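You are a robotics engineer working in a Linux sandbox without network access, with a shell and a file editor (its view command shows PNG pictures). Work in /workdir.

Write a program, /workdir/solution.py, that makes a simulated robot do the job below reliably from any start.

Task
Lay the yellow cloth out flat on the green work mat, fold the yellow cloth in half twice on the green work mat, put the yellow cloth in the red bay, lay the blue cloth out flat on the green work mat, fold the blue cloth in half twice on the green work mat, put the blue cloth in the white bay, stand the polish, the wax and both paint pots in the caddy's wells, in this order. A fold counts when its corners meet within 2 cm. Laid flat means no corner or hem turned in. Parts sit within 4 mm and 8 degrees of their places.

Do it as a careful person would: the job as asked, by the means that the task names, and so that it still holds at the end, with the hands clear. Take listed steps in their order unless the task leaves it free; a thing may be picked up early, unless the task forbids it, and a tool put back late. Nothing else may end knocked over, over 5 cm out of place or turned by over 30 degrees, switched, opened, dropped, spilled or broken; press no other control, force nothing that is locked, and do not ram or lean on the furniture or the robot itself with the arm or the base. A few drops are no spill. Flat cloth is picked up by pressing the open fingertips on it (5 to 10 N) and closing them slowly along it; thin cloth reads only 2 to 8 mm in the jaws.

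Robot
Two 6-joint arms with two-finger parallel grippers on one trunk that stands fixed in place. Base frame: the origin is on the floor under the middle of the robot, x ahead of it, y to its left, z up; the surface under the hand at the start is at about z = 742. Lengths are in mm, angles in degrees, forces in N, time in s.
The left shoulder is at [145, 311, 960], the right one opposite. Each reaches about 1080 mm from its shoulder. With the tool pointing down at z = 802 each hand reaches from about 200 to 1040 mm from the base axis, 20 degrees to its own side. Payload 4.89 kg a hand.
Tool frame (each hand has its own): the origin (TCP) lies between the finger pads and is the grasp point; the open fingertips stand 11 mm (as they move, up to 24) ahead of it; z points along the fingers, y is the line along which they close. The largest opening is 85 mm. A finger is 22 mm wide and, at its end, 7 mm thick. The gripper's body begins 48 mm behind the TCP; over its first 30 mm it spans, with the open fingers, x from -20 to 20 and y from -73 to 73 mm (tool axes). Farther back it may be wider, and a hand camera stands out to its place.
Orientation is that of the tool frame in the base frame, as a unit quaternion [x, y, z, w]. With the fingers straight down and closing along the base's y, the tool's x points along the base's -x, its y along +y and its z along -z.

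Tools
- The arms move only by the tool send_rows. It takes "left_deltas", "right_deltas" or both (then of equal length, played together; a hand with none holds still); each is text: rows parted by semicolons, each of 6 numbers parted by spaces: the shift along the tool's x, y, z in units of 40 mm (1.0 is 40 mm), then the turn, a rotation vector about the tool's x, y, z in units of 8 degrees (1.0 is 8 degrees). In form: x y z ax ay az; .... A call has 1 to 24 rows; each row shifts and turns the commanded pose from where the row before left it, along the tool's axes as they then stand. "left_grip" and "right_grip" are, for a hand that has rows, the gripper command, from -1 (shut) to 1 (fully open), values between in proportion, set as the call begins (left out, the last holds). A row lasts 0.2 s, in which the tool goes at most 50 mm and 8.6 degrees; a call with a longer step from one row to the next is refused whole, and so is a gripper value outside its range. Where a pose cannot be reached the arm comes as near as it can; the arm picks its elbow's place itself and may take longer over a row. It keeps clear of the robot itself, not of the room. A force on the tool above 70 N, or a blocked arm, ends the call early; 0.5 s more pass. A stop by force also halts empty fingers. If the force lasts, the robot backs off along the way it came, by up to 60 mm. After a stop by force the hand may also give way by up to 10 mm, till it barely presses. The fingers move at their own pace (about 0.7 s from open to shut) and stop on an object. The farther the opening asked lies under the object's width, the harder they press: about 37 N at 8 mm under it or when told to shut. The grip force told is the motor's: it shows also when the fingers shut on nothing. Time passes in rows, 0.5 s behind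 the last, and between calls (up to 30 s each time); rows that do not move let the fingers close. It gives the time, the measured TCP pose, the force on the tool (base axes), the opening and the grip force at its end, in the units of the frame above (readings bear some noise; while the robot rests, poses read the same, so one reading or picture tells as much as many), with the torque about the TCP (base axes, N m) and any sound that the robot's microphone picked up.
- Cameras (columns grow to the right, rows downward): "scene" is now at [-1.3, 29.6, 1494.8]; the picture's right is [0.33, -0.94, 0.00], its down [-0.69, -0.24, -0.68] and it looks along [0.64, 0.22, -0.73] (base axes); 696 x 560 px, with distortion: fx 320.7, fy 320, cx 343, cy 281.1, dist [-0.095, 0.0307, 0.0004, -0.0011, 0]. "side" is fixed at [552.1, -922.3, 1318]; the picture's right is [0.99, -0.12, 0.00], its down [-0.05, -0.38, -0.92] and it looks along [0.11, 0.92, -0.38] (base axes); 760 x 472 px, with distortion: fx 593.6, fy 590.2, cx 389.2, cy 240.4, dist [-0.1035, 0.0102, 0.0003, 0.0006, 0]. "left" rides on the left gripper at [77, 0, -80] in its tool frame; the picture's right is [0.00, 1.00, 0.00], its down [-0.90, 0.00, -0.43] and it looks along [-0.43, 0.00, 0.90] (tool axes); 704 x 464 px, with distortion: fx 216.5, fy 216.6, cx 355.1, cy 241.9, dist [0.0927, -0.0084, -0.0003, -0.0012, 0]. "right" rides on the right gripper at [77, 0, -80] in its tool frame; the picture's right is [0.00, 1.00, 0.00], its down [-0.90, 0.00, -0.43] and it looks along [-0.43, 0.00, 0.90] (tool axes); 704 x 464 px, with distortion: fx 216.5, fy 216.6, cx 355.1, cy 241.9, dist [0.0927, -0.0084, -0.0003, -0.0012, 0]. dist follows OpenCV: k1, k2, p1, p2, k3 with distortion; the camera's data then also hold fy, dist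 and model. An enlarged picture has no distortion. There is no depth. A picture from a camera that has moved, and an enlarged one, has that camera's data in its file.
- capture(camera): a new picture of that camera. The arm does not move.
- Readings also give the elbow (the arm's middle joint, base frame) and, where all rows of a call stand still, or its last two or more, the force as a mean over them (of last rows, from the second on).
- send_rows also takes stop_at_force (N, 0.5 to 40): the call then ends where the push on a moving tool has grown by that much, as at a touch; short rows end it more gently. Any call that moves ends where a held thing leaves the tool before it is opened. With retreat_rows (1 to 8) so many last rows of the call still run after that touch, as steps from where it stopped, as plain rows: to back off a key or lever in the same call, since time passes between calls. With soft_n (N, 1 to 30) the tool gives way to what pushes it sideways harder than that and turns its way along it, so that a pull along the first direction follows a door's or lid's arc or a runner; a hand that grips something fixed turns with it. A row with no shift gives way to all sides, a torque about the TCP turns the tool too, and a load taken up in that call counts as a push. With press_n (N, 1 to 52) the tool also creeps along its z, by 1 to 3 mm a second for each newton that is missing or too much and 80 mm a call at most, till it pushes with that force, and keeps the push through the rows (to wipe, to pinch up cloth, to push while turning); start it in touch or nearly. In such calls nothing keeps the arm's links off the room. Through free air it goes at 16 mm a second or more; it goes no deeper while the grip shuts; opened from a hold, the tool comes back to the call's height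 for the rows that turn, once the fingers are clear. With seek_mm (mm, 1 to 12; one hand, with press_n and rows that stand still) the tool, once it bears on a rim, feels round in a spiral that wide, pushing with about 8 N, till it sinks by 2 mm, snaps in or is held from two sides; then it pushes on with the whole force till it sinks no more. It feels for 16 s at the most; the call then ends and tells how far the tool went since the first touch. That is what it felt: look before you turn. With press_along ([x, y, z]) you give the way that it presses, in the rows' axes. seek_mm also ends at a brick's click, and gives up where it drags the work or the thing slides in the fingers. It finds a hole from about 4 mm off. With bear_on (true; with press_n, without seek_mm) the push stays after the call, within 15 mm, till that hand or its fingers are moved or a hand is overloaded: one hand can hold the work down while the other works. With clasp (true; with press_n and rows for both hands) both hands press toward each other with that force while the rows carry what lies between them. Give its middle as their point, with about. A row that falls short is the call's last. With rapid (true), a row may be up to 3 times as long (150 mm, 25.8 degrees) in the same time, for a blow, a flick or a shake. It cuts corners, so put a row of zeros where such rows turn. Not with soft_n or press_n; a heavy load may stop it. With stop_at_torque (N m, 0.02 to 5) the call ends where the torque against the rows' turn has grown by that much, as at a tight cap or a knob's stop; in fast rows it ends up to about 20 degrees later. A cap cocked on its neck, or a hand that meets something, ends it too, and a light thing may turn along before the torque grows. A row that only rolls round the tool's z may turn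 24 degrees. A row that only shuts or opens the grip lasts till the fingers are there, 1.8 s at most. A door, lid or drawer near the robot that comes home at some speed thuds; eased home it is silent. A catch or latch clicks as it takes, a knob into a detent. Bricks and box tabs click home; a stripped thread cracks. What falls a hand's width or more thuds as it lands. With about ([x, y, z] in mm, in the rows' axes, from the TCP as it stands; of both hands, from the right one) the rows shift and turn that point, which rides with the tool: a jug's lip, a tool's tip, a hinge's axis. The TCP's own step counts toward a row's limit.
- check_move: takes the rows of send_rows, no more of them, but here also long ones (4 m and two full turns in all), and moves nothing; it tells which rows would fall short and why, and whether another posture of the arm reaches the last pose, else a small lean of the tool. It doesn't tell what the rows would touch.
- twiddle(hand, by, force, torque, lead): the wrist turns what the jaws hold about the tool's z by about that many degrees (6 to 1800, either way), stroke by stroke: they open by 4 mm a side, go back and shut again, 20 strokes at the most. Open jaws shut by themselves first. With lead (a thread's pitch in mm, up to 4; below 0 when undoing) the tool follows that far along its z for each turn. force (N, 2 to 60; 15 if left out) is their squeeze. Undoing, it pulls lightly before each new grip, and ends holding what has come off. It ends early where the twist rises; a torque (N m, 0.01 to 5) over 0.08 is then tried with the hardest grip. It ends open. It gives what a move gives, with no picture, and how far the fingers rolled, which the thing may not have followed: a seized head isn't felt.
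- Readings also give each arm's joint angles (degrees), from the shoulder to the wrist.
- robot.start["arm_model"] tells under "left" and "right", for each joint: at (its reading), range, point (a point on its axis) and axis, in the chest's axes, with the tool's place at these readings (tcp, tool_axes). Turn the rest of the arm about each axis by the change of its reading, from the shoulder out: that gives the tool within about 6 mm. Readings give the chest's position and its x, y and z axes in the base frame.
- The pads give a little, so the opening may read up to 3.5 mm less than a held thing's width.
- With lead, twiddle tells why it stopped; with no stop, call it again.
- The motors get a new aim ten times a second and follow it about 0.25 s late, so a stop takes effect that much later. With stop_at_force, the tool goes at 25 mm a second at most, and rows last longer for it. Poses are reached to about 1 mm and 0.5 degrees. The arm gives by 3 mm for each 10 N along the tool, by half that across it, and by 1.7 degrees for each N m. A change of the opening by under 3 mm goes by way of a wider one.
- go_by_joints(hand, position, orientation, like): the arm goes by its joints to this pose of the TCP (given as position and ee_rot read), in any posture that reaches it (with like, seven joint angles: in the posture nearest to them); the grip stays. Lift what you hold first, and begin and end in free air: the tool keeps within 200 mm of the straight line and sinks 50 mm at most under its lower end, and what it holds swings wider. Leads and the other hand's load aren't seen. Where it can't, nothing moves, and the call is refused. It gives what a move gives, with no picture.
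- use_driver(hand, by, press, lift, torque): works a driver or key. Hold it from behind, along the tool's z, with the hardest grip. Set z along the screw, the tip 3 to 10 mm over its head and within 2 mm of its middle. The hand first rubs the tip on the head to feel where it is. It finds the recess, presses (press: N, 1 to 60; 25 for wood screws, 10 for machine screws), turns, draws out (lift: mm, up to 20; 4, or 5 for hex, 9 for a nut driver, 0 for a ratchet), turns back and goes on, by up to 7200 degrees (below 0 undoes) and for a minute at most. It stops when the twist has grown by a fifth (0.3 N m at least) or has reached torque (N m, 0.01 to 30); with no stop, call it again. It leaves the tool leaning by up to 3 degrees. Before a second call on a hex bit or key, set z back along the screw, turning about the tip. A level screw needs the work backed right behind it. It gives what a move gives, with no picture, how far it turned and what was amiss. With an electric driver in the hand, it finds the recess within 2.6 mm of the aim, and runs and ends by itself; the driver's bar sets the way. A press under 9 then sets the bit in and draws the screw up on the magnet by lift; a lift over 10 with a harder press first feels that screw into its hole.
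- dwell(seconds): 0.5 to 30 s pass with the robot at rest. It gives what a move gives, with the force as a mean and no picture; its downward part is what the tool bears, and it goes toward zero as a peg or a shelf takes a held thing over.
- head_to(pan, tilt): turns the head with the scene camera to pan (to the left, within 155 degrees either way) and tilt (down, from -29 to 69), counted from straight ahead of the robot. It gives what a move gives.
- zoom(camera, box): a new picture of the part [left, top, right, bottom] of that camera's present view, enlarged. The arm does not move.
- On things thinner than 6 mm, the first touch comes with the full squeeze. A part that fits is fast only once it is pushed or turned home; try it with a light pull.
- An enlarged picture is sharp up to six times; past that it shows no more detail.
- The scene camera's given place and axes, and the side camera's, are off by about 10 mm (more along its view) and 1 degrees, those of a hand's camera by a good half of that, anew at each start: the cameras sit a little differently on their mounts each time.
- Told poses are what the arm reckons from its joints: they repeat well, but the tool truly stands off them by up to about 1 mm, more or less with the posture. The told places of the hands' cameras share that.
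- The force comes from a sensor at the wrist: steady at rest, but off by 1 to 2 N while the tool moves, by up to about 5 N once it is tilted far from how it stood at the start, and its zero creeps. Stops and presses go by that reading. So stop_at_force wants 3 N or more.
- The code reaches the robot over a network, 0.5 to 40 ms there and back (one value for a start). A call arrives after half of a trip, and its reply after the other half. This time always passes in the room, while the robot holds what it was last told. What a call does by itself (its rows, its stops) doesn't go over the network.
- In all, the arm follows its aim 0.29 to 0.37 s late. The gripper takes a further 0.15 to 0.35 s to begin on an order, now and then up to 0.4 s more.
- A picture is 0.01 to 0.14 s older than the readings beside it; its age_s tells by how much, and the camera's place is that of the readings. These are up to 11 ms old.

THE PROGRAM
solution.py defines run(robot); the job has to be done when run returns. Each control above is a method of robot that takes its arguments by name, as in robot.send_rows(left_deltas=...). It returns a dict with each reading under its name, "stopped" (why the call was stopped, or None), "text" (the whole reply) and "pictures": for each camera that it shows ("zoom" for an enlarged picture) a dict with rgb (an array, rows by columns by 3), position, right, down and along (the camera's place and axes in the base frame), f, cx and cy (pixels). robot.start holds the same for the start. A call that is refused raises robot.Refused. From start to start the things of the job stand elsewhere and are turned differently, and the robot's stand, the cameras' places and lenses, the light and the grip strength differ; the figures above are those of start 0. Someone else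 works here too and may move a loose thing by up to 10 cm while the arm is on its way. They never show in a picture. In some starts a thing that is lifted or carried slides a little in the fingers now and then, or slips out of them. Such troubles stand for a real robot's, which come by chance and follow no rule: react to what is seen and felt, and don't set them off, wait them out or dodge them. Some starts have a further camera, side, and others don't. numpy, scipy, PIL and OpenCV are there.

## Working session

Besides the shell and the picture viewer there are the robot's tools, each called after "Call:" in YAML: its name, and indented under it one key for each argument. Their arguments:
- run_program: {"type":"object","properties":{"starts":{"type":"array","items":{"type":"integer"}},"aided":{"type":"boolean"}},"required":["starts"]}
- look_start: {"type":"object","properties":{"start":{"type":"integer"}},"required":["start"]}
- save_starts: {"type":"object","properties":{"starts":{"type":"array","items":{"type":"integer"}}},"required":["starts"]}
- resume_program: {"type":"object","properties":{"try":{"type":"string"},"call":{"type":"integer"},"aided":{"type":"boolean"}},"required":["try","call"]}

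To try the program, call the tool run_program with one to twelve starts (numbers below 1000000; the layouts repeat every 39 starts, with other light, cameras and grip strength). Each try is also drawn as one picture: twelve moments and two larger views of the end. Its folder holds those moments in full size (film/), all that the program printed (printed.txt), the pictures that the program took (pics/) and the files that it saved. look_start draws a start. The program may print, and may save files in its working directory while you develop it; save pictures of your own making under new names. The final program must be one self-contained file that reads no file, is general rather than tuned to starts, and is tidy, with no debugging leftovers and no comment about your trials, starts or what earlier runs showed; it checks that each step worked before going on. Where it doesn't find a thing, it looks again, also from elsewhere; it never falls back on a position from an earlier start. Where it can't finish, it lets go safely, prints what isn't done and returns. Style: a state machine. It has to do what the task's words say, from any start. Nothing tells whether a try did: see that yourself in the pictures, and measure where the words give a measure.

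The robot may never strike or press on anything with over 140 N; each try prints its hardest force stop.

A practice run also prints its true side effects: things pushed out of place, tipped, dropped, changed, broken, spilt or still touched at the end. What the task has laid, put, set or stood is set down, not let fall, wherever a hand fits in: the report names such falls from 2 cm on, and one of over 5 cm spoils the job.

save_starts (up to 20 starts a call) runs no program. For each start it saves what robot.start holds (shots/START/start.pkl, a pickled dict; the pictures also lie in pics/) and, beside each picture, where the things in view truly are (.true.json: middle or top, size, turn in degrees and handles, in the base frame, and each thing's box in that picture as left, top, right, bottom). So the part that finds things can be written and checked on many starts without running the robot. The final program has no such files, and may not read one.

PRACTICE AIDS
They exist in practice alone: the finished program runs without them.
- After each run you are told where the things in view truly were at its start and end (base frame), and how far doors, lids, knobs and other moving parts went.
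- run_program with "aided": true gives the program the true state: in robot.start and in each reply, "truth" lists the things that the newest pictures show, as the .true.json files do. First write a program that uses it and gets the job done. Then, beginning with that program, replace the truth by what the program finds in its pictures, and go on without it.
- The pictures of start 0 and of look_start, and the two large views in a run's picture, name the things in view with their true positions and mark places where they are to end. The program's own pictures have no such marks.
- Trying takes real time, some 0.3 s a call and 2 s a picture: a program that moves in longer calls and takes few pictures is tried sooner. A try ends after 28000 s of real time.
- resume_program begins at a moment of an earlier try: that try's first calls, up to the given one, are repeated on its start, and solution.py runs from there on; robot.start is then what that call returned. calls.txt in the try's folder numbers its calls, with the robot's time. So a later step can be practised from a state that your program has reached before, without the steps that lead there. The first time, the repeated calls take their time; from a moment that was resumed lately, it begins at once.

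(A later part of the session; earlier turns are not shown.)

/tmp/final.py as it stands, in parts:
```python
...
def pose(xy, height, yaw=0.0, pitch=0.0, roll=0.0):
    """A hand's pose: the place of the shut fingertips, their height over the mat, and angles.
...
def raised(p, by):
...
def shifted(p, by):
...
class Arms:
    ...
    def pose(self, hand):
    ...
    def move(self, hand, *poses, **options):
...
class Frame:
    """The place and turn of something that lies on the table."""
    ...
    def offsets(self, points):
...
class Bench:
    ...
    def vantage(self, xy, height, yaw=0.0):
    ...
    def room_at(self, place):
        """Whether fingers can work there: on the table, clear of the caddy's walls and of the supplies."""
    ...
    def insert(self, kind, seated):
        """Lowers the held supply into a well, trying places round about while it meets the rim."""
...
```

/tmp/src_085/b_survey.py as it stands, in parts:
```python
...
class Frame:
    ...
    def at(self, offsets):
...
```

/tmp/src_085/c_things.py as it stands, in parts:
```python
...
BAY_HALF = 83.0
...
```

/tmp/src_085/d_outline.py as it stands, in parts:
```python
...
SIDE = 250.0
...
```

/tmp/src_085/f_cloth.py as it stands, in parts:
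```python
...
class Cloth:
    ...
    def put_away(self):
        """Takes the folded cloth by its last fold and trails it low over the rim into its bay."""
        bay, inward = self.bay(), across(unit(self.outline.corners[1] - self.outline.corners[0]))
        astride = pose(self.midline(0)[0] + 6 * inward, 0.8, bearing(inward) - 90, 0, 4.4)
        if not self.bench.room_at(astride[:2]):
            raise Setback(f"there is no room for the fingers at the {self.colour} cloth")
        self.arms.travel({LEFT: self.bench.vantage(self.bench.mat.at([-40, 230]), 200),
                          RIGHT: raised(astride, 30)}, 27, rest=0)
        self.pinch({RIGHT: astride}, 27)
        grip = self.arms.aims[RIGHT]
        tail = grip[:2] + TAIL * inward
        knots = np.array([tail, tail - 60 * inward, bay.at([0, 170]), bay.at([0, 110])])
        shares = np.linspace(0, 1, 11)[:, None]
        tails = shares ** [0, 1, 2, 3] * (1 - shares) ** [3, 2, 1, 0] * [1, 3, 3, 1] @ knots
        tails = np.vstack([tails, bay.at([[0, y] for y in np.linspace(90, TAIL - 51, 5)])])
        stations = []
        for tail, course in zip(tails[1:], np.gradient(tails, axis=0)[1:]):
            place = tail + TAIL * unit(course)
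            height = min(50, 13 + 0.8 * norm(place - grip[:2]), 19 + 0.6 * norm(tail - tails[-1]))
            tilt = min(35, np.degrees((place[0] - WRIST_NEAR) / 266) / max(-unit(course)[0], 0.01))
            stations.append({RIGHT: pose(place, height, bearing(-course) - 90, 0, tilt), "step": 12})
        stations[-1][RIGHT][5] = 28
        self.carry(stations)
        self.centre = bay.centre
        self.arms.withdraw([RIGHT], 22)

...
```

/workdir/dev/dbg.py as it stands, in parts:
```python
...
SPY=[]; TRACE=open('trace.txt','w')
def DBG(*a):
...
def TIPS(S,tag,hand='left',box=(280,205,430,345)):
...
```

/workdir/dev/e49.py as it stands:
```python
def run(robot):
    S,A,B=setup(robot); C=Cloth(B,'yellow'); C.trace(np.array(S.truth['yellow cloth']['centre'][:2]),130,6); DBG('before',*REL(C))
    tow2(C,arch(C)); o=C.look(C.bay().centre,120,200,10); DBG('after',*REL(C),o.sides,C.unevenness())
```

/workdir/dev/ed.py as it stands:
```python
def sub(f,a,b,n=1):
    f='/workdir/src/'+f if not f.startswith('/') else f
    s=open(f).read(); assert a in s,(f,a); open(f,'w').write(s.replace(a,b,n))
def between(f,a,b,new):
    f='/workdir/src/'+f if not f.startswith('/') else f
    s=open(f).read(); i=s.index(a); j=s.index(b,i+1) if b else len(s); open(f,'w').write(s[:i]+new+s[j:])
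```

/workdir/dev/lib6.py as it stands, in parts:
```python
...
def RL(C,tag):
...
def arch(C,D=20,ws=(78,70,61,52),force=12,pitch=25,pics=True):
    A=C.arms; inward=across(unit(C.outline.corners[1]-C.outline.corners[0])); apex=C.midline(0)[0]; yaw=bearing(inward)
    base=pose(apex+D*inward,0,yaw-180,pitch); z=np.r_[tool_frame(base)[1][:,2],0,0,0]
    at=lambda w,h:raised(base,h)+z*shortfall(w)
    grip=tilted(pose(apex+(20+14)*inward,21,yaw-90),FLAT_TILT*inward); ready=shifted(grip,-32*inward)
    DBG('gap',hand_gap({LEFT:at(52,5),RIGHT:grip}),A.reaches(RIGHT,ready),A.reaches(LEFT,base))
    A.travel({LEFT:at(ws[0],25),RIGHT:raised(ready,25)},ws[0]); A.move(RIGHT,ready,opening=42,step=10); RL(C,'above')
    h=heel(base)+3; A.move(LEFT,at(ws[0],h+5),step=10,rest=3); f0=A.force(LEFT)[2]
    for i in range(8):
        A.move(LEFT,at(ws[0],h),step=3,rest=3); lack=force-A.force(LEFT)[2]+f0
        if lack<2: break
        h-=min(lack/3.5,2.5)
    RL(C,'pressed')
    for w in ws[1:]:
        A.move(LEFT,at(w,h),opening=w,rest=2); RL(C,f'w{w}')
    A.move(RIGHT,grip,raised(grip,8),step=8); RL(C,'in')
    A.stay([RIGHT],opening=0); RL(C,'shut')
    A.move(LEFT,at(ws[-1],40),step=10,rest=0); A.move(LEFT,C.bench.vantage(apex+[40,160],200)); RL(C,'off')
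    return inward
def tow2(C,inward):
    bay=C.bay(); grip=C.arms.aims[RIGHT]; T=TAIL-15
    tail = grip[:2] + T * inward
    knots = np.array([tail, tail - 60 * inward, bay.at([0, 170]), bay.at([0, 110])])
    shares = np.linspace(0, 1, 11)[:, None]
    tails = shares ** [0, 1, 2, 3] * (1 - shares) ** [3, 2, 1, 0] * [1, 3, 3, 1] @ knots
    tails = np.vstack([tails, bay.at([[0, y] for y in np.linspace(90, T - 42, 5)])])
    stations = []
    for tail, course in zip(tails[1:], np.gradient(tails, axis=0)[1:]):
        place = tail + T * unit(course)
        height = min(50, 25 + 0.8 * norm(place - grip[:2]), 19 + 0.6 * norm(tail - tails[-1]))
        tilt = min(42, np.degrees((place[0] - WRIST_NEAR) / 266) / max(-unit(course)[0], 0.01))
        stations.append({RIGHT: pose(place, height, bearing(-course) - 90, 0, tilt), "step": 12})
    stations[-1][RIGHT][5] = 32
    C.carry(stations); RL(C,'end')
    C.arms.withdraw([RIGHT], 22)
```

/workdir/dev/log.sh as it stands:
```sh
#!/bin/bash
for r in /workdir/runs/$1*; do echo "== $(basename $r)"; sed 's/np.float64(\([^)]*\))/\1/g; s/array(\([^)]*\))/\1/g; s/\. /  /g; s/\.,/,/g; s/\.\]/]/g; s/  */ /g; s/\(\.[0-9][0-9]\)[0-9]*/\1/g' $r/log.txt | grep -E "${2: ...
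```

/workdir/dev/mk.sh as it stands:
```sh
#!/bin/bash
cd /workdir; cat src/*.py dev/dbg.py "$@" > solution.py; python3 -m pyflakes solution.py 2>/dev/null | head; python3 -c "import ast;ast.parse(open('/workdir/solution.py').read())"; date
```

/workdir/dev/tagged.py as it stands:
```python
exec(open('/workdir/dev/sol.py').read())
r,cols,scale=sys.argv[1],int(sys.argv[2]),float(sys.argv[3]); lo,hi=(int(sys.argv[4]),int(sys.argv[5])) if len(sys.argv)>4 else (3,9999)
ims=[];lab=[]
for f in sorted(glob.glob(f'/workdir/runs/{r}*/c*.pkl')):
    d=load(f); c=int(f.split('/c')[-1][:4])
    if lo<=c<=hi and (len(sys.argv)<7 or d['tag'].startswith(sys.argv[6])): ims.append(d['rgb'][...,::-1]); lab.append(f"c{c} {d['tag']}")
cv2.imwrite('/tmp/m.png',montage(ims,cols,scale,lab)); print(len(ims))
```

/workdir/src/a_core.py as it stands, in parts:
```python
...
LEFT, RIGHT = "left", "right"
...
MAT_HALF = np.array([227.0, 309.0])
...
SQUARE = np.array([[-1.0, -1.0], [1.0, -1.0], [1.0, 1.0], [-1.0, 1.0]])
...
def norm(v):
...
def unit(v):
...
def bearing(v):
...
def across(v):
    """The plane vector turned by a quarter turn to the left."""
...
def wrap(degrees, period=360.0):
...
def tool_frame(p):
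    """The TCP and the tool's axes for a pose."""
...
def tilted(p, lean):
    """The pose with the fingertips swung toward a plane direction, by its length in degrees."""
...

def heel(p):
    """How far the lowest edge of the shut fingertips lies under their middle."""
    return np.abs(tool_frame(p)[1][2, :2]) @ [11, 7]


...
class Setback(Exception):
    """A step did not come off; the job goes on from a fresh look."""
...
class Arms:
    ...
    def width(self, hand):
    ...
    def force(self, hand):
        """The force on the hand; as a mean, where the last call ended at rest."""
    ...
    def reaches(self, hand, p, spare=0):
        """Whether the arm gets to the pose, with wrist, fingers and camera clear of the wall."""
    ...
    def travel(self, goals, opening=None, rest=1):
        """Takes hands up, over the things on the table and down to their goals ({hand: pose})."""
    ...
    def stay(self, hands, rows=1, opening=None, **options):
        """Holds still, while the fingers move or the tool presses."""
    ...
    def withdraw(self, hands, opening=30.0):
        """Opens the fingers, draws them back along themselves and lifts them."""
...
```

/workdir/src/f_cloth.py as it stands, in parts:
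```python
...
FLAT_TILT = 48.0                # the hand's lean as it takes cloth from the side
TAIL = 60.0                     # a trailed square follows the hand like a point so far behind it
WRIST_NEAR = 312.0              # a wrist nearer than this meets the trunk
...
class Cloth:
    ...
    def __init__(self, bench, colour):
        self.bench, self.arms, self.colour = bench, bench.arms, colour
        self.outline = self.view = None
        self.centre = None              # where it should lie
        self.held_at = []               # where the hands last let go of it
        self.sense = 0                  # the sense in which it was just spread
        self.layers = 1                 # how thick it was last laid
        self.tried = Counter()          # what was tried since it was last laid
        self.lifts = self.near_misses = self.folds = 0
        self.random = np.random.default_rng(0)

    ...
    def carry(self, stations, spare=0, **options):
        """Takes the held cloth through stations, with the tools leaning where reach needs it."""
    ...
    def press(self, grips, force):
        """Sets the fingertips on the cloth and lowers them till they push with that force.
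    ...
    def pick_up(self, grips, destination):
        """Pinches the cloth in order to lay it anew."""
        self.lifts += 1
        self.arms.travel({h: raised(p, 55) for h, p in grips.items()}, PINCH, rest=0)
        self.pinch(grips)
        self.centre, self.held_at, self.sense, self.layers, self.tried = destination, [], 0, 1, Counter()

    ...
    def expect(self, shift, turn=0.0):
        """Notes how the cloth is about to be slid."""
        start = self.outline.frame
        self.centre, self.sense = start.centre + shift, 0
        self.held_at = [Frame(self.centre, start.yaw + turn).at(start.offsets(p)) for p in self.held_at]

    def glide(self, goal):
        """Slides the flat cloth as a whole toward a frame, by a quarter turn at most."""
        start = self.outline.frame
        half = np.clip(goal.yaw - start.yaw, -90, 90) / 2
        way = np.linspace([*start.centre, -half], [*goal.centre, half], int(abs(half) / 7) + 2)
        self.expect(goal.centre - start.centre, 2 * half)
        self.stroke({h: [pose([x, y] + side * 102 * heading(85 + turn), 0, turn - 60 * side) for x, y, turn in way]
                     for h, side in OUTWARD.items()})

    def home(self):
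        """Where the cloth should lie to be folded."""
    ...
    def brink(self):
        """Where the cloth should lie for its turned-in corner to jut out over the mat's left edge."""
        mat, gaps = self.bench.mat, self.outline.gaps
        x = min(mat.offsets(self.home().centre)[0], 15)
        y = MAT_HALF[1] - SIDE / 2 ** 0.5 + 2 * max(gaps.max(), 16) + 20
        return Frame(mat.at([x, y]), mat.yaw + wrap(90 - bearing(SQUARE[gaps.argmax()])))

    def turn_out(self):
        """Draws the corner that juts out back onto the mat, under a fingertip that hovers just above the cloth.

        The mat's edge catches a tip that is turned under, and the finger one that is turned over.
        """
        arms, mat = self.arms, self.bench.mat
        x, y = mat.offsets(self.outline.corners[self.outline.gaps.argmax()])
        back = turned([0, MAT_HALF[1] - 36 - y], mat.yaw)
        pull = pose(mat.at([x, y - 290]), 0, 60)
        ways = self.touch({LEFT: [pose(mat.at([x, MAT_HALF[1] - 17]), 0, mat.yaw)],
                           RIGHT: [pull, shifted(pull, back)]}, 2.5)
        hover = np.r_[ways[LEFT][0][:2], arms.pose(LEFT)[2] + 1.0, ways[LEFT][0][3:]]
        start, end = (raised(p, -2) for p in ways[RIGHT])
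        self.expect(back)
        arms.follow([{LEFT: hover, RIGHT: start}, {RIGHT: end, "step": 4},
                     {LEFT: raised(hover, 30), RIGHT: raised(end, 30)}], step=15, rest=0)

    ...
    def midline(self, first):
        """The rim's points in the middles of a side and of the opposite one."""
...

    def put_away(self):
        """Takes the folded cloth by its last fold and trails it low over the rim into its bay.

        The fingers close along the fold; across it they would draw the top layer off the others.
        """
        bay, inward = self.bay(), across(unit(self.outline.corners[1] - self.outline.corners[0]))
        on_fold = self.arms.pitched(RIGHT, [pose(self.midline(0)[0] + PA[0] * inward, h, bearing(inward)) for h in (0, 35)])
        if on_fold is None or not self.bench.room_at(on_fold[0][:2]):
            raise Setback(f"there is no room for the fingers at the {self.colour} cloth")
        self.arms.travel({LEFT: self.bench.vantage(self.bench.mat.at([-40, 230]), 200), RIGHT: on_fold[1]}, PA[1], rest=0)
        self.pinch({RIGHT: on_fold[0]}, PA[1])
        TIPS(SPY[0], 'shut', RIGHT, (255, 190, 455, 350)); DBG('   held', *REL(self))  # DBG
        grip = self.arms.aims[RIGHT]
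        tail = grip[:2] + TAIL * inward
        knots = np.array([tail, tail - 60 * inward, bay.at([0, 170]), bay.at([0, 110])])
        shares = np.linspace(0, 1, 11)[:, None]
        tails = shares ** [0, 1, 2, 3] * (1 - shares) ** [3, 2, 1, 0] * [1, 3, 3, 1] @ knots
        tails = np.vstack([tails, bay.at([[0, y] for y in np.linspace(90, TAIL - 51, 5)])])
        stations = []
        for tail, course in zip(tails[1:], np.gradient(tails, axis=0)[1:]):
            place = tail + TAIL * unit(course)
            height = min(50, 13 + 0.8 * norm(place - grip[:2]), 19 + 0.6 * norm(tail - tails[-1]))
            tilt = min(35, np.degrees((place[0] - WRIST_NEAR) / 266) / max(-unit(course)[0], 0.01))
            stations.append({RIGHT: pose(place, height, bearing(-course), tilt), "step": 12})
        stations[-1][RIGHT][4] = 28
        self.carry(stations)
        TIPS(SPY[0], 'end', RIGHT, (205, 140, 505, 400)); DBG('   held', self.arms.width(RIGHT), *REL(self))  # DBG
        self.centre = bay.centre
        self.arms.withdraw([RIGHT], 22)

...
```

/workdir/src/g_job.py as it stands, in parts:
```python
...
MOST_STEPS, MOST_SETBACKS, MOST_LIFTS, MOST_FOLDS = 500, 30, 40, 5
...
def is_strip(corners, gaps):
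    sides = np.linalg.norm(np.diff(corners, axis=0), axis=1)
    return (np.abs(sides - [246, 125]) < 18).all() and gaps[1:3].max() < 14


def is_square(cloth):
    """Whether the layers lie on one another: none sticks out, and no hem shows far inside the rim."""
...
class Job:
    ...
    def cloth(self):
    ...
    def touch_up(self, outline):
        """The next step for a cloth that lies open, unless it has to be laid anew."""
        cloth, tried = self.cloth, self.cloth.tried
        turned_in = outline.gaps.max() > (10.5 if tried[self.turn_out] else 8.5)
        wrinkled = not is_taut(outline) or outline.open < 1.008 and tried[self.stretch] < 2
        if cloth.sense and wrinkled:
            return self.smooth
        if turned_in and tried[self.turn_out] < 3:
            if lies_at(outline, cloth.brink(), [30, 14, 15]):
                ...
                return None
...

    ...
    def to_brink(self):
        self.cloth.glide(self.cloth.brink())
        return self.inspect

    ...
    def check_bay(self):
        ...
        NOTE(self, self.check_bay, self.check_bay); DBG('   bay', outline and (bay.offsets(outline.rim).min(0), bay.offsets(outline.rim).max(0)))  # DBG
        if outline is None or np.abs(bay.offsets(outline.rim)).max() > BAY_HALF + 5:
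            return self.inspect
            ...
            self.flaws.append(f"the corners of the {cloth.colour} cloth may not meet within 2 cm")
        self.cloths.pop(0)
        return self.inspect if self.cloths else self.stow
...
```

Call:
resume_program:
  try: "086_start43"
  call: 154
  aided: true

```text
start 43: the program crashed; ended at 317 s after 22 calls; force stops 0; side effects: pk yellow cloth is still touched; picture: runs/089_start43/film.png
truly, at the start (base frame, mm): yellow cloth middle [486.0, 639.0, 756.0], its own corners [[417.0, 694.0, 741.0], [456.0, 613.0, 741.0], [519.0, 541.0, 741.0], [588.0, 713.0, 742.0]], 33% lying open; green work mat top [540.0, 195.0, 742.0], turned -90.0 degrees; red bay top [439.0, 3.0, 746.0], turned -90.0 degrees; blue cloth middle [702.0, 605.0, 754.0], its own corners [[586.0, 588.0, 742.0], [692.0, 550.0, 750.0], [841.0, 577.0, 741.0], [666.0, 691.0, 742.0]], 37% lying open; white bay top [667.0, 3.0, 746.0], turned -90.0 degrees; polish bottle middle [618.0, 370.0, 786.0], turned 96.0 degrees; wax tin middle [518.0, 246.0, 760.0], turned -49.0 degrees; paint pot middle [489.0, 148.0, 762.0], turned 50.0 degrees; paint pot middle [705.0, 232.0, 762.0], turned 165.0 degrees; polishing caddy middle [553.0, 3.0, 752.0], turned -90.0 degrees
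truly, at the end (base frame, mm): yellow cloth middle [565.0, 259.0, 750.0], its own corners [[631.0, 308.0, 743.0], [631.0, 309.0, 747.0], [628.0, 313.0, 746.0], [616.0, 311.0, 746.0]], 21% lying open; green work mat top [540.0, 195.0, 742.0], turned -90.0 degrees; red bay top [439.0, 3.0, 746.0], turned -90.0 degrees; blue cloth middle [702.0, 605.0, 753.0], its own corners [[582.0, 576.0, 742.0], [692.0, 549.0, 751.0], [841.0, 577.0, 741.0], [666.0, 691.0, 742.0]], 37% lying open; white bay top [667.0, 3.0, 746.0], turned -90.0 degrees; polish bottle middle [817.0, 384.0, 784.0], turned 96.0 degrees; wax tin middle [816.0, 303.0, 758.0], turned -49.0 degrees; paint pot middle [815.0, 143.0, 760.0], turned 49.0 degrees; paint pot middle [816.0, 223.0, 760.0], turned 165.0 degrees; polishing caddy middle [553.0, 3.0, 752.0], turned -90.0 degrees
truly, parts that move: parts scale tare button slides from 0 (shut) to 2 (open) mm: -0 at the start, -0 to -0 on the way, -0 at the end
Traceback (most recent call last):
  File "solution.py", line 1834, in run
    tow2(C,arch(C)); o=C.look(C.bay().centre,120,200,10); DBG('after',*REL(C),o.sides,C.unevenness())
           ~~~~^^^
  File "solution.py", line 1814, in arch
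    A.move(LEFT,at(ws[-1],40),step=10,rest=0); A.move(LEFT,C.bench.vantage(apex+[40,160],200)); RL(C,'off')
    ~~~~~~^^^^^^^^^^^^^^^^^^^^^^^^^^^^^^^^^^^
  File "solution.py", line 214, in move
    return self.follow([{hand: p} for p in poses], **options)
           ~~~~~~~~~~~^^^^^^^^^^^^^^^^^^^^^^^^^^^^^^^^^^^^^^^
  File "solution.py", line 210, in follow
    raise (Slipped if "left the tool" in why else Setback)(why)
<run_path>.Slipped: stopped in row 4 (left hand): the held thing left the tool; the commanded pose is now the measured one
```

```bash
cd /workdir; dev/log.sh 089; python3 dev/tagged.py 089_start43 4 0.55 3 999 ''
```

```text
== 089_start43
[2 292s] before [0 0 1] [-3 -2 9] [-5 1 7] [-16 -2 6]
[2 292s] gap -48.18 True True
[5 299s] above [78.0, 42.3] 14.9 [-0.6 -0.6 -0.2] [-1.7 1.7 0.2] [0 0 1] [-3 -2 9] [-5 1 7] [-16 -2 6]
[11 307s] pressed [79.6, 42.3] -3.6 [-1.1 -3.2 10.7] [-1.6 1.8 -0.4] [0 0 1] [-3 -2 8] [-5 1 6] [-16 -2 5]
[13 308s] w70 [71.5, 42.3] -1.2 [-0.4 -2 10.2] [-1.8 1.7 -1 ] [0 0 1] [-2 -3 7] [-4 1 5] [-16 -2 4]
[15 309s] w61 [63.2, 42.3] 0.8 [ 0.5 -0.9 10.4] [-2 2 -1] [0 0 1] [-2 -3 6] [-4 1 4] [-15 -1 4]
[17 311s] w52 [53.6, 42.3] 2.7 [-0.2 -0.8 9.7] [-2 1.8 -0.9] [0 0 1] [-2 -3 6] [-4 1 4] [-16 -1 4]
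[19 314s] in [52.9, 41.6] 3.1 [-0.3 1.4 11.2] [-2.7 -1.2 -6.8] [0 0 1] [-1 -3 6] [-4 1 4] [-15 -1 4]
[21 315s] shut [53.6, 2.3] 3.4 [-0.5 2.6 12 ] [-1.9 -1.4 -3.1] [0 0 1] [-1 -1 5] [-4 3 4] [-15 0 3]
[22 317s] TEXT ['stopped in row 4 (left hand): the held thing left the tool; the commanded pose is now the measured one']
7
```

View /tmp/m.png

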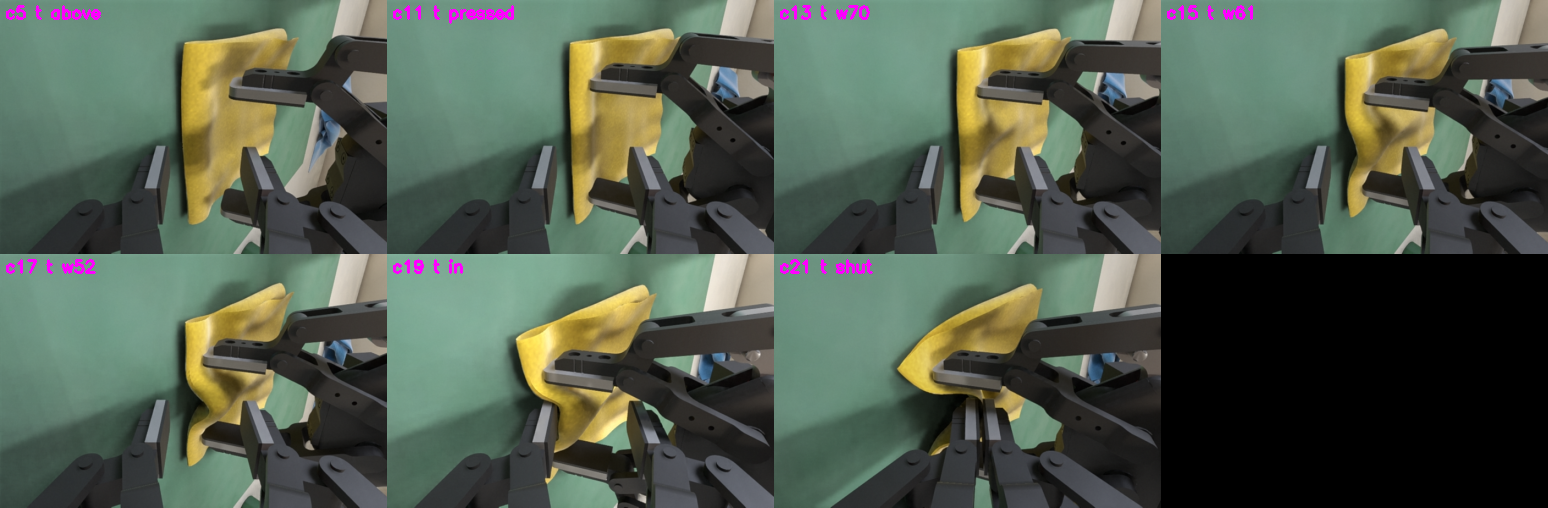

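```bash
cd /workdir; python3 - <<'E'
import sys; sys.path.insert(0,'dev')
from ed import *
F='/workdir/dev/lib6.py'
sub(F,"pose(apex+(20+14)*inward,21,yaw-90),FLAT_TILT*inward); ready=shifted(grip,-32*inward)","pose(apex+(18+10)*inward,16.5,yaw-90),FLAT_TILT*inward); ready=shifted(grip,-30*inward)")
sub(F,"opening=42,step=10); RL(C,'above')","opening=30,step=10)")
sub(F,"A.move(RIGHT,grip,raised(grip,8),step=8); RL(C,'in')","A.move(RIGHT,shifted(grip,-12*inward),step=8); RL(C,'in'); A.move(RIGHT,grip,step=8); RL(C,'in')")
sub(F,"A.move(LEFT,at(ws[-1],40),step=10,rest=0);","A.move(LEFT,at(62,h+1),opening=62); A.move(LEFT,at(62,h+10)-45*z,step=15,rest=0);")
sub('/workdir/dev/e49.py','arch(C)','arch(C,16,(74,64,54,44),12,38)')
E
dev/mk.sh /tmp/res.py dev/lib6.py dev/e49.py
```

```text
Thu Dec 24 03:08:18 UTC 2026
```

Call:
resume_program:
  try: "086_start43"
  call: 154
  aided: true

```text
start 43: the program ran to its end; ended at 338 s after 33 calls; force stops 0; side effects: none; picture: runs/090_start43/film.png
truly, at the start (base frame, mm): yellow cloth middle [486.0, 639.0, 756.0], its own corners [[417.0, 694.0, 741.0], [456.0, 613.0, 741.0], [519.0, 541.0, 741.0], [588.0, 713.0, 742.0]], 33% lying open; green work mat top [540.0, 195.0, 742.0], turned -90.0 degrees; red bay top [439.0, 3.0, 746.0], turned -90.0 degrees; blue cloth middle [702.0, 605.0, 754.0], its own corners [[586.0, 588.0, 742.0], [692.0, 550.0, 750.0], [841.0, 577.0, 741.0], [666.0, 691.0, 742.0]], 37% lying open; white bay top [667.0, 3.0, 746.0], turned -90.0 degrees; polish bottle middle [618.0, 370.0, 786.0], turned 96.0 degrees; wax tin middle [518.0, 246.0, 760.0], turned -49.0 degrees; paint pot middle [489.0, 148.0, 762.0], turned 50.0 degrees; paint pot middle [705.0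, 232.0, 762.0], turned 165.0 degrees; polishing caddy middle [553.0, 3.0, 752.0], turned -90.0 degrees
truly, at the end (base frame, mm): yellow cloth middle [438.0, 10.0, 751.0], its own corners [[504.0, 63.0, 747.0], [506.0, 58.0, 753.0], [500.0, 70.0, 752.0], [490.0, 66.0, 751.0]], 25% lying open; green work mat top [540.0, 195.0, 742.0], turned -90.0 degrees; red bay top [439.0, 3.0, 746.0], turned -90.0 degrees; blue cloth middle [702.0, 605.0, 753.0], its own corners [[582.0, 576.0, 742.0], [692.0, 549.0, 751.0], [841.0, 577.0, 741.0], [666.0, 691.0, 742.0]], 37% lying open; white bay top [667.0, 3.0, 746.0], turned -90.0 degrees; polish bottle middle [817.0, 384.0, 784.0], turned 96.0 degrees; wax tin middle [816.0, 303.0, 758.0], turned -49.0 degrees; paint pot middle [815.0, 143.0, 760.0], turned 49.0 degrees; paint pot middle [816.0, 223.0, 760.0], turned 165.0 degrees; instruction sheet middle [435.0, -250.0, 750.0], its own corners [[323.0, -187.0, 750.0], [338.0, -335.0, 750.0], [547.0, -313.0, 750.0], [532.0, -166.0, 750.0]], 100% lying open; polishing caddy middle [553.0, 3.0, 752.0], turned -90.0 degrees; parts scale tare button middle [629.0, -405.0, 769.0], slid to -0.0 (shut 0.0, open 2.0); parts scale middle [715.0, -350.0, 759.0], turned -90.0 degrees; art brush middle [700.0, -492.0, 755.0], turned -1.0 degrees
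truly, parts that move: parts scale tare button slides from 0 (shut) to 2 (open) mm: -0 at the start, -0 to -0 on the way, -0 at the end
```

```bash
cd /workdir; dev/log.sh 090; python3 dev/tagged.py 090_start43 4 0.55 3 999 ''
```

```text
== 090_start43
[2 292s] before [0 0 1] [-3 -2 9] [-5 1 7] [-16 -2 6]
[2 292s] gap -37.62 True True
[10 307s] pressed [75.7, 30.4] 0.8 [-2.9 -2.4 10.9] [-1.5 1.8 -0.6] [0 0 1] [-2 -2 8] [-5 1 6] [-16 -2 5]
[12 308s] w64 [65.5, 30.4] 2.9 [-2.2 -1.6 11.1] [-1.7 1.7 -1.1] [0 0 1] [-1 -4 7] [-4 1 4] [-15 -2 5]
[14 310s] w54 [55.7, 30.4] 4.9 [-1.4 -1.2 10 ] [-1.9 1.9 -0.9] [0 0 1] [-1 -5 7] [-4 1 5] [-15 -2 5]
[16 311s] w44 [45.5, 30.4] 6.5 [-1.9 -1.1 11.3] [-2 1.7 -1 ] [0 0 1] [-2 -5 8] [-4 1 6] [-16 -1 5]
[18 312s] in [45.5, 30.4] 6.5 [-2.1 -1.2 10.7] [-2.3 0.3 -0.3] [0 0 1] [-1 -5 7] [-4 1 5] [-15 -1 5]
[20 314s] in [45.5, 30.4] 6.5 [-2 -0.1 11.1] [-2 0.1 -1.6] [0 0 1] [-1 -5 7] [-4 1 5] [-15 0 4]
[22 315s] shut [46.5, 2.8] 7.1 [-2 1.9 12.3] [-1.5 -0.9 -0.8] [0 0 1] [ 0 -3 5] [-3 3 4] [-15 1 3]
[26 322s] off [62.3, 2.3] 199.7 [-0.3 -0.3 -0.1] [-1.5 1.9 -0.7] [0 0 1] [-2 1 5] [-4 6 3] [-15 2 3]
[29 331s] end [62.3, 2.3] 199.6 [-0.1 0 -0.1] [-1.8 1.1 -0.2] [0 0 5] [ 2 -6 10] [-3 6 9] [-13 3 9]
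[33 338s] after [0 0 5] [ 2 -5 11] [-4 7 10] [-14 3 9] [119 136.5 125 130.2] 0.03
10
```

View /tmp/m.png

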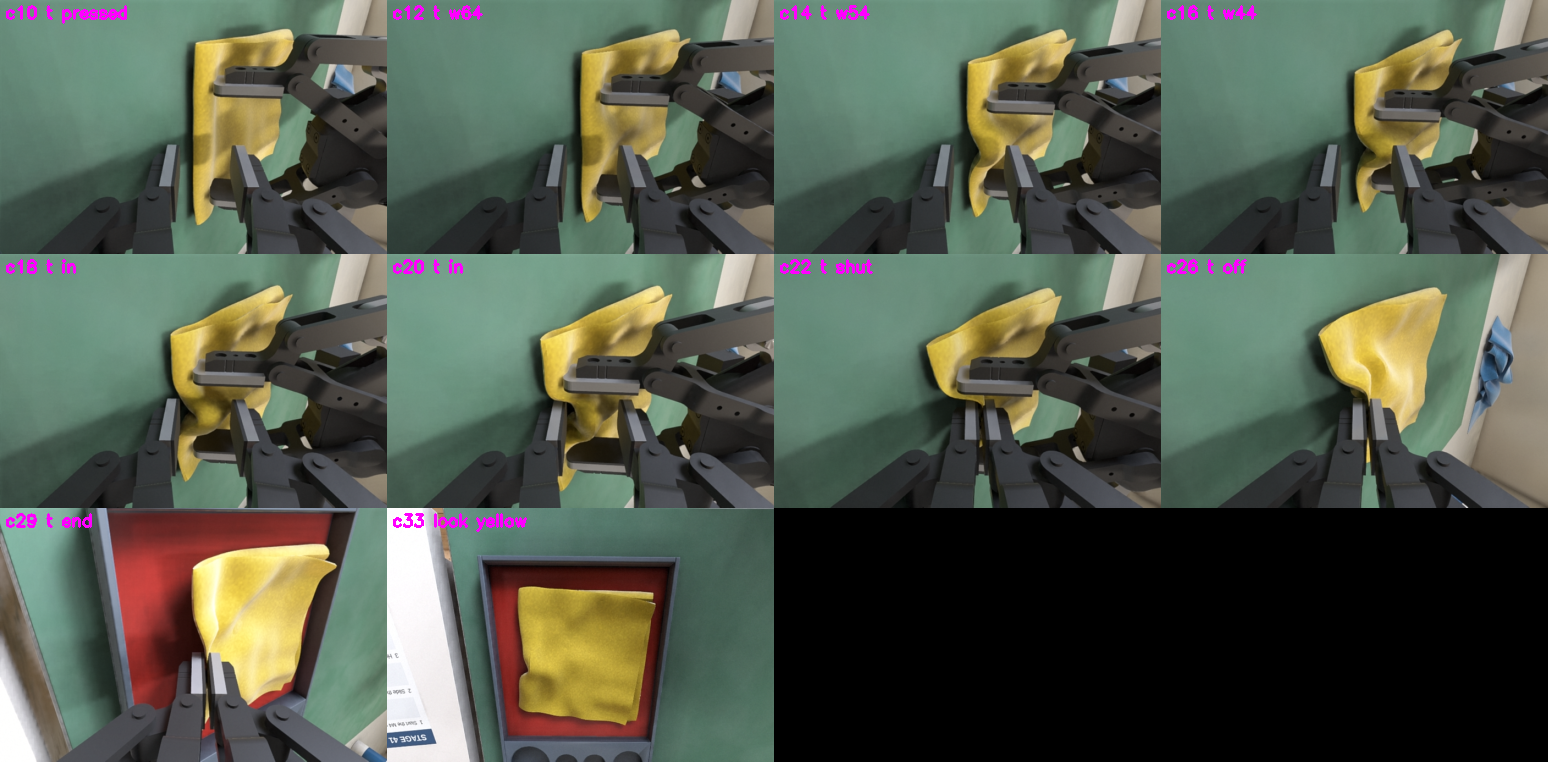

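```bash
cd /workdir; python3 - <<'E'
import sys; sys.path.insert(0,'dev')
from ed import *
F='f_cloth.py'; G='g_job.py'
sub('a_core.py','''def heel(p):''','''def opened(p, opening):
    """The pose that brings fingertips so far open, which stand farther back, to the place of the shut ones."""
    return p + np.r_[tool_frame(p)[1][:, 2], 0, 0, 0] * (57 - np.sqrt(57 ** 2 - (opening / 2 - 5) ** 2))


def heel(p):''')
between(F,'''    def put_away(self):''','''        grip = self.arms.aims[RIGHT]''','''    def grasp_fold(self, fold, inward):
        """Takes all layers of the last fold from the side, while the left hand pushes it up into an arch."""
        arms, yaw = self.arms, bearing(inward)
        arching = pose(fold + 15 * inward, 0, yaw - 180, 37)
        grip = tilted(pose(fold + 26 * inward, 15.8, yaw - 90), FLAT_TILT * inward)
        ready = shifted(grip, -28 * inward)
        if not (self.bench.room_at(fold - 25 * inward) and arms.reaches(LEFT, arching) and arms.reaches(RIGHT, grip)):
            raise Setback(f"there is no room for the fingers at the {self.colour} cloth")
        arms.travel({LEFT: raised(arching, 40), RIGHT: raised(ready, 40)}, ARCH[0], rest=0)
        arms.move(RIGHT, raised(ready, 40), opening=30)
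        self.press({LEFT: opened(arching, ARCH[0])}, 11)
        arching += arms.aims[LEFT] - opened(arching, ARCH[0])
        for opening in ARCH[1:]:
            arms.move(LEFT, opened(arching, opening), opening=opening)
        TIPS(SPY[0], 'arch', RIGHT, (215, 130, 495, 370))  # DBG
        arms.move(RIGHT, ready, grip, step=9)
        DBG('   arch', arms.force(LEFT), arms.force(RIGHT)); TIPS(SPY[0], 'arch', RIGHT, (215, 130, 495, 370))
        arms.stay([RIGHT], opening=0)
        arms.withdraw([LEFT], ARCH[1])
        arms.move(LEFT, self.bench.vantage(self.bench.mat.at([-40, 230]), 200), rest=0)
        DBG('   held', arms.width(RIGHT)); TIPS(SPY[0], 'arch', RIGHT, (215, 130, 495, 370))

    def put_away(self):
        """Takes the folded cloth by its last fold and trails it low over the rim into its bay."""
        bay, inward = self.bay(), across(unit(self.outline.corners[1] - self.outline.corners[0]))
        self.grasp_fold(self.midline(0)[0], inward)
''')
sub(F,'TAIL - 51','TAIL - 47'); sub(F,'TAIL = 60.0 ','ARCH = (77, 68, 59, 49)         # the openings through which the fingers push up an arch\nTAIL = 48.0 ')
sub(F,'min(50, 13 + 0.8','min(50, 25 + 0.8'); sub(F,'tilt = min(35,','tilt = min(38,')
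between(F,'''pose(place, height, bearing(-course), tilt)''','''        self.centre = bay.centre''','''pose(place, height, bearing(-course) - 90, 0, tilt), "step": 12})
        stations[-1][RIGHT][5] = 28
        self.carry(stations)
''')
# the ear is remembered on the way to the brink
sub(F,'''        self.sense = 0                  #''','''        self.ear = None                 # the place and the gap of a corner that is being taken to the mat's edge
        self.sense = 0                  #''')
sub(F,'''        self.centre, self.held_at, self.sense, self.layers, self.tried = destination, [], 0, 1, Counter()''','''        self.centre, self.held_at, self.ear = destination, [], None
        self.sense, self.layers, self.tried = 0, 1, Counter()''')
between(F,'''        self.held_at = [Frame(self.centre, start.yaw + turn)''','''    def glide''','''        end = Frame(self.centre, start.yaw + turn)
        self.held_at = [end.at(start.offsets(p)) for p in self.held_at]
        self.ear = self.ear and (end.at(start.offsets(self.ear[0])), self.ear[1])

    def worst_corner(self):
        """The number and the gap of the corner that is most turned in. One that stands up may look flat for a while."""
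        gaps = self.outline.gaps.copy()
        if self.ear is not None:
            known = np.linalg.norm(self.outline.corners - self.ear[0], axis=1).argmin()
            gaps[known] = max(gaps[known], self.ear[1])
        return gaps.argmax(), gaps.max()

''')
between(F,'''        mat, gaps = self.bench.mat, self.outline.gaps''','''    def turn_out''','''        mat, (corner, gap) = self.bench.mat, self.worst_corner()
        x = min(mat.offsets(self.home().centre)[0], 15)
        y = MAT_HALF[1] - SIDE / 2 ** 0.5 + 2 * max(gap, 16) + 20
        return Frame(mat.at([x, y]), mat.yaw + wrap(90 - bearing(SQUARE[corner])))

    def to_brink(self):
        goal, (corner, gap) = self.brink(), self.worst_corner()
        self.ear = self.outline.corners[corner], gap
        self.glide(goal)

''')
sub(F,'self.outline.corners[self.outline.gaps.argmax()]','self.outline.corners[self.worst_corner()[0]]')
sub(F,'''        self.expect(back)
        arms.follow''','''        self.ear = None
        self.expect(back)
        arms.follow''')
sub(G,'self.cloth.glide(self.cloth.brink())','self.cloth.to_brink()')
sub(G,'outline.gaps.max() > (10.5 if','cloth.worst_corner()[1] > (9.5 if')
sub(G,'(np.abs(sides - [246, 125]) < 18).all()','(np.abs(sides - [248, 127]) < [16, 9]).all()')
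between(G,'''        if outline is None or np.abs(bay.offsets''','''        self.cloths.pop(0)''','''        if outline is None:
            return self.inspect
        if np.abs(bay.offsets(outline.rim)).max() > BAY_HALF + 5:
            return self.trail
        if not is_square(cloth):
            if cloth.folds < MOST_FOLDS:
                return self.trail
            self.flaws.append(f"the corners of the {cloth.colour} cloth may not meet within 2 cm")
''')
E
python3 dev/story.py 7 0.6 086_start73:270-365 086_start48:275-345
```

```text
14
```

View /tmp/m.png

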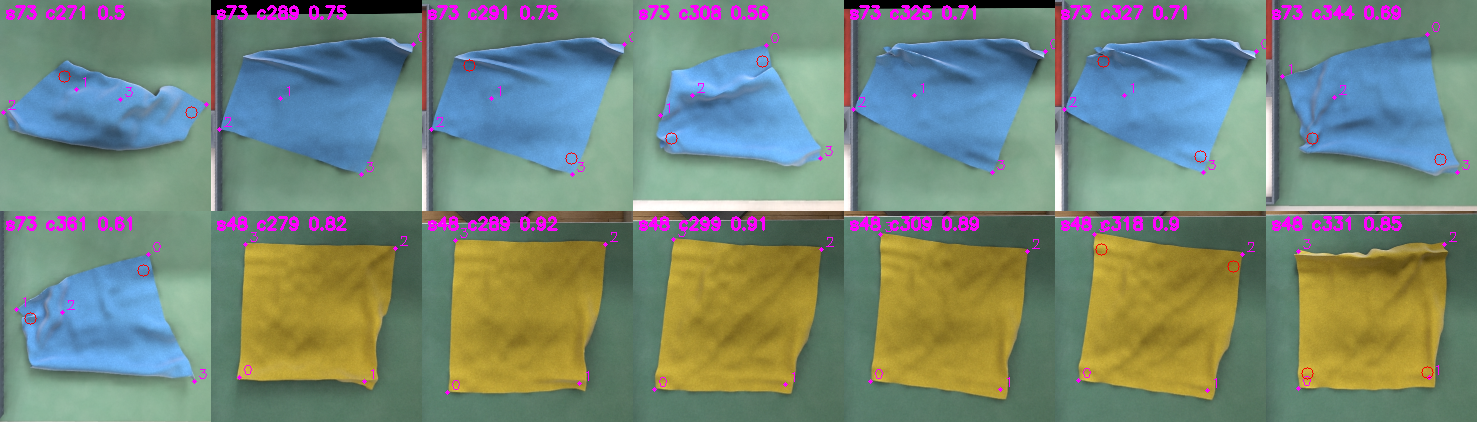

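```bash
cd /workdir; ls; ls src dev; wc -l src/*; cat dev/mk.sh; cat dev/main.py
```

```text
dev
pics
runs
shots
solution.py
src
start0
dev:
corners.py
cstat.py
dbg.py
e1.py
e10.py
e11.py
e12.py
e13.py
e14.py
e15.py
e16.py
e17.py
e18.py
e19.py
e2.py
e20.py
e21.py
e22.py
e23.py
e24.py
e25.py
e26.py
e27.py
e28.py
e29.py
e3.py
e30.py
e31.py
e32.py
e33.py
e34.py
e35.py
e36.py
e37.py
e38.py
e39.py
e4.py
e40.py
e41.py
e42.py
e43.py
e44.py
e45.py
e46.py
e47.py
e48.py
e49.py
e5.py
e6.py
e7.py
e8.py
e9.py
ear.py
ed.py
final.py
kin.py
last.sh
ld.py
lib0.py
lib1.py
lib2.py
lib3.py
lib4.py
lib5.py
lib6.py
log.sh
looks.py
main.py
mk.sh
mock.py
montage.py
own.py
pick.py
res.py
res2.py
seq.py
sol.py
squares.py
story.py
strips.py
tab.py
tab2.py
tagged.py
tail.sh
vis.py

src:
a_core.py
b_survey.py
c_things.py
d_outline.py
e_bench.py
f_cloth.py
g_job.py
  352 src/a_core.py
  111 src/b_survey.py
  101 src/c_things.py
  101 src/d_outline.py
  262 src/e_bench.py
  545 src/f_cloth.py
  242 src/g_job.py
 1714 total
#!/bin/bash
cd /workdir; cat src/*.py dev/dbg.py "$@" > solution.py; python3 -m pyflakes solution.py 2>/dev/null | head; python3 -c "import ast;ast.parse(open('/workdir/solution.py').read())"; date
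def run(robot):
    Job(Spy(robot)).run()
```

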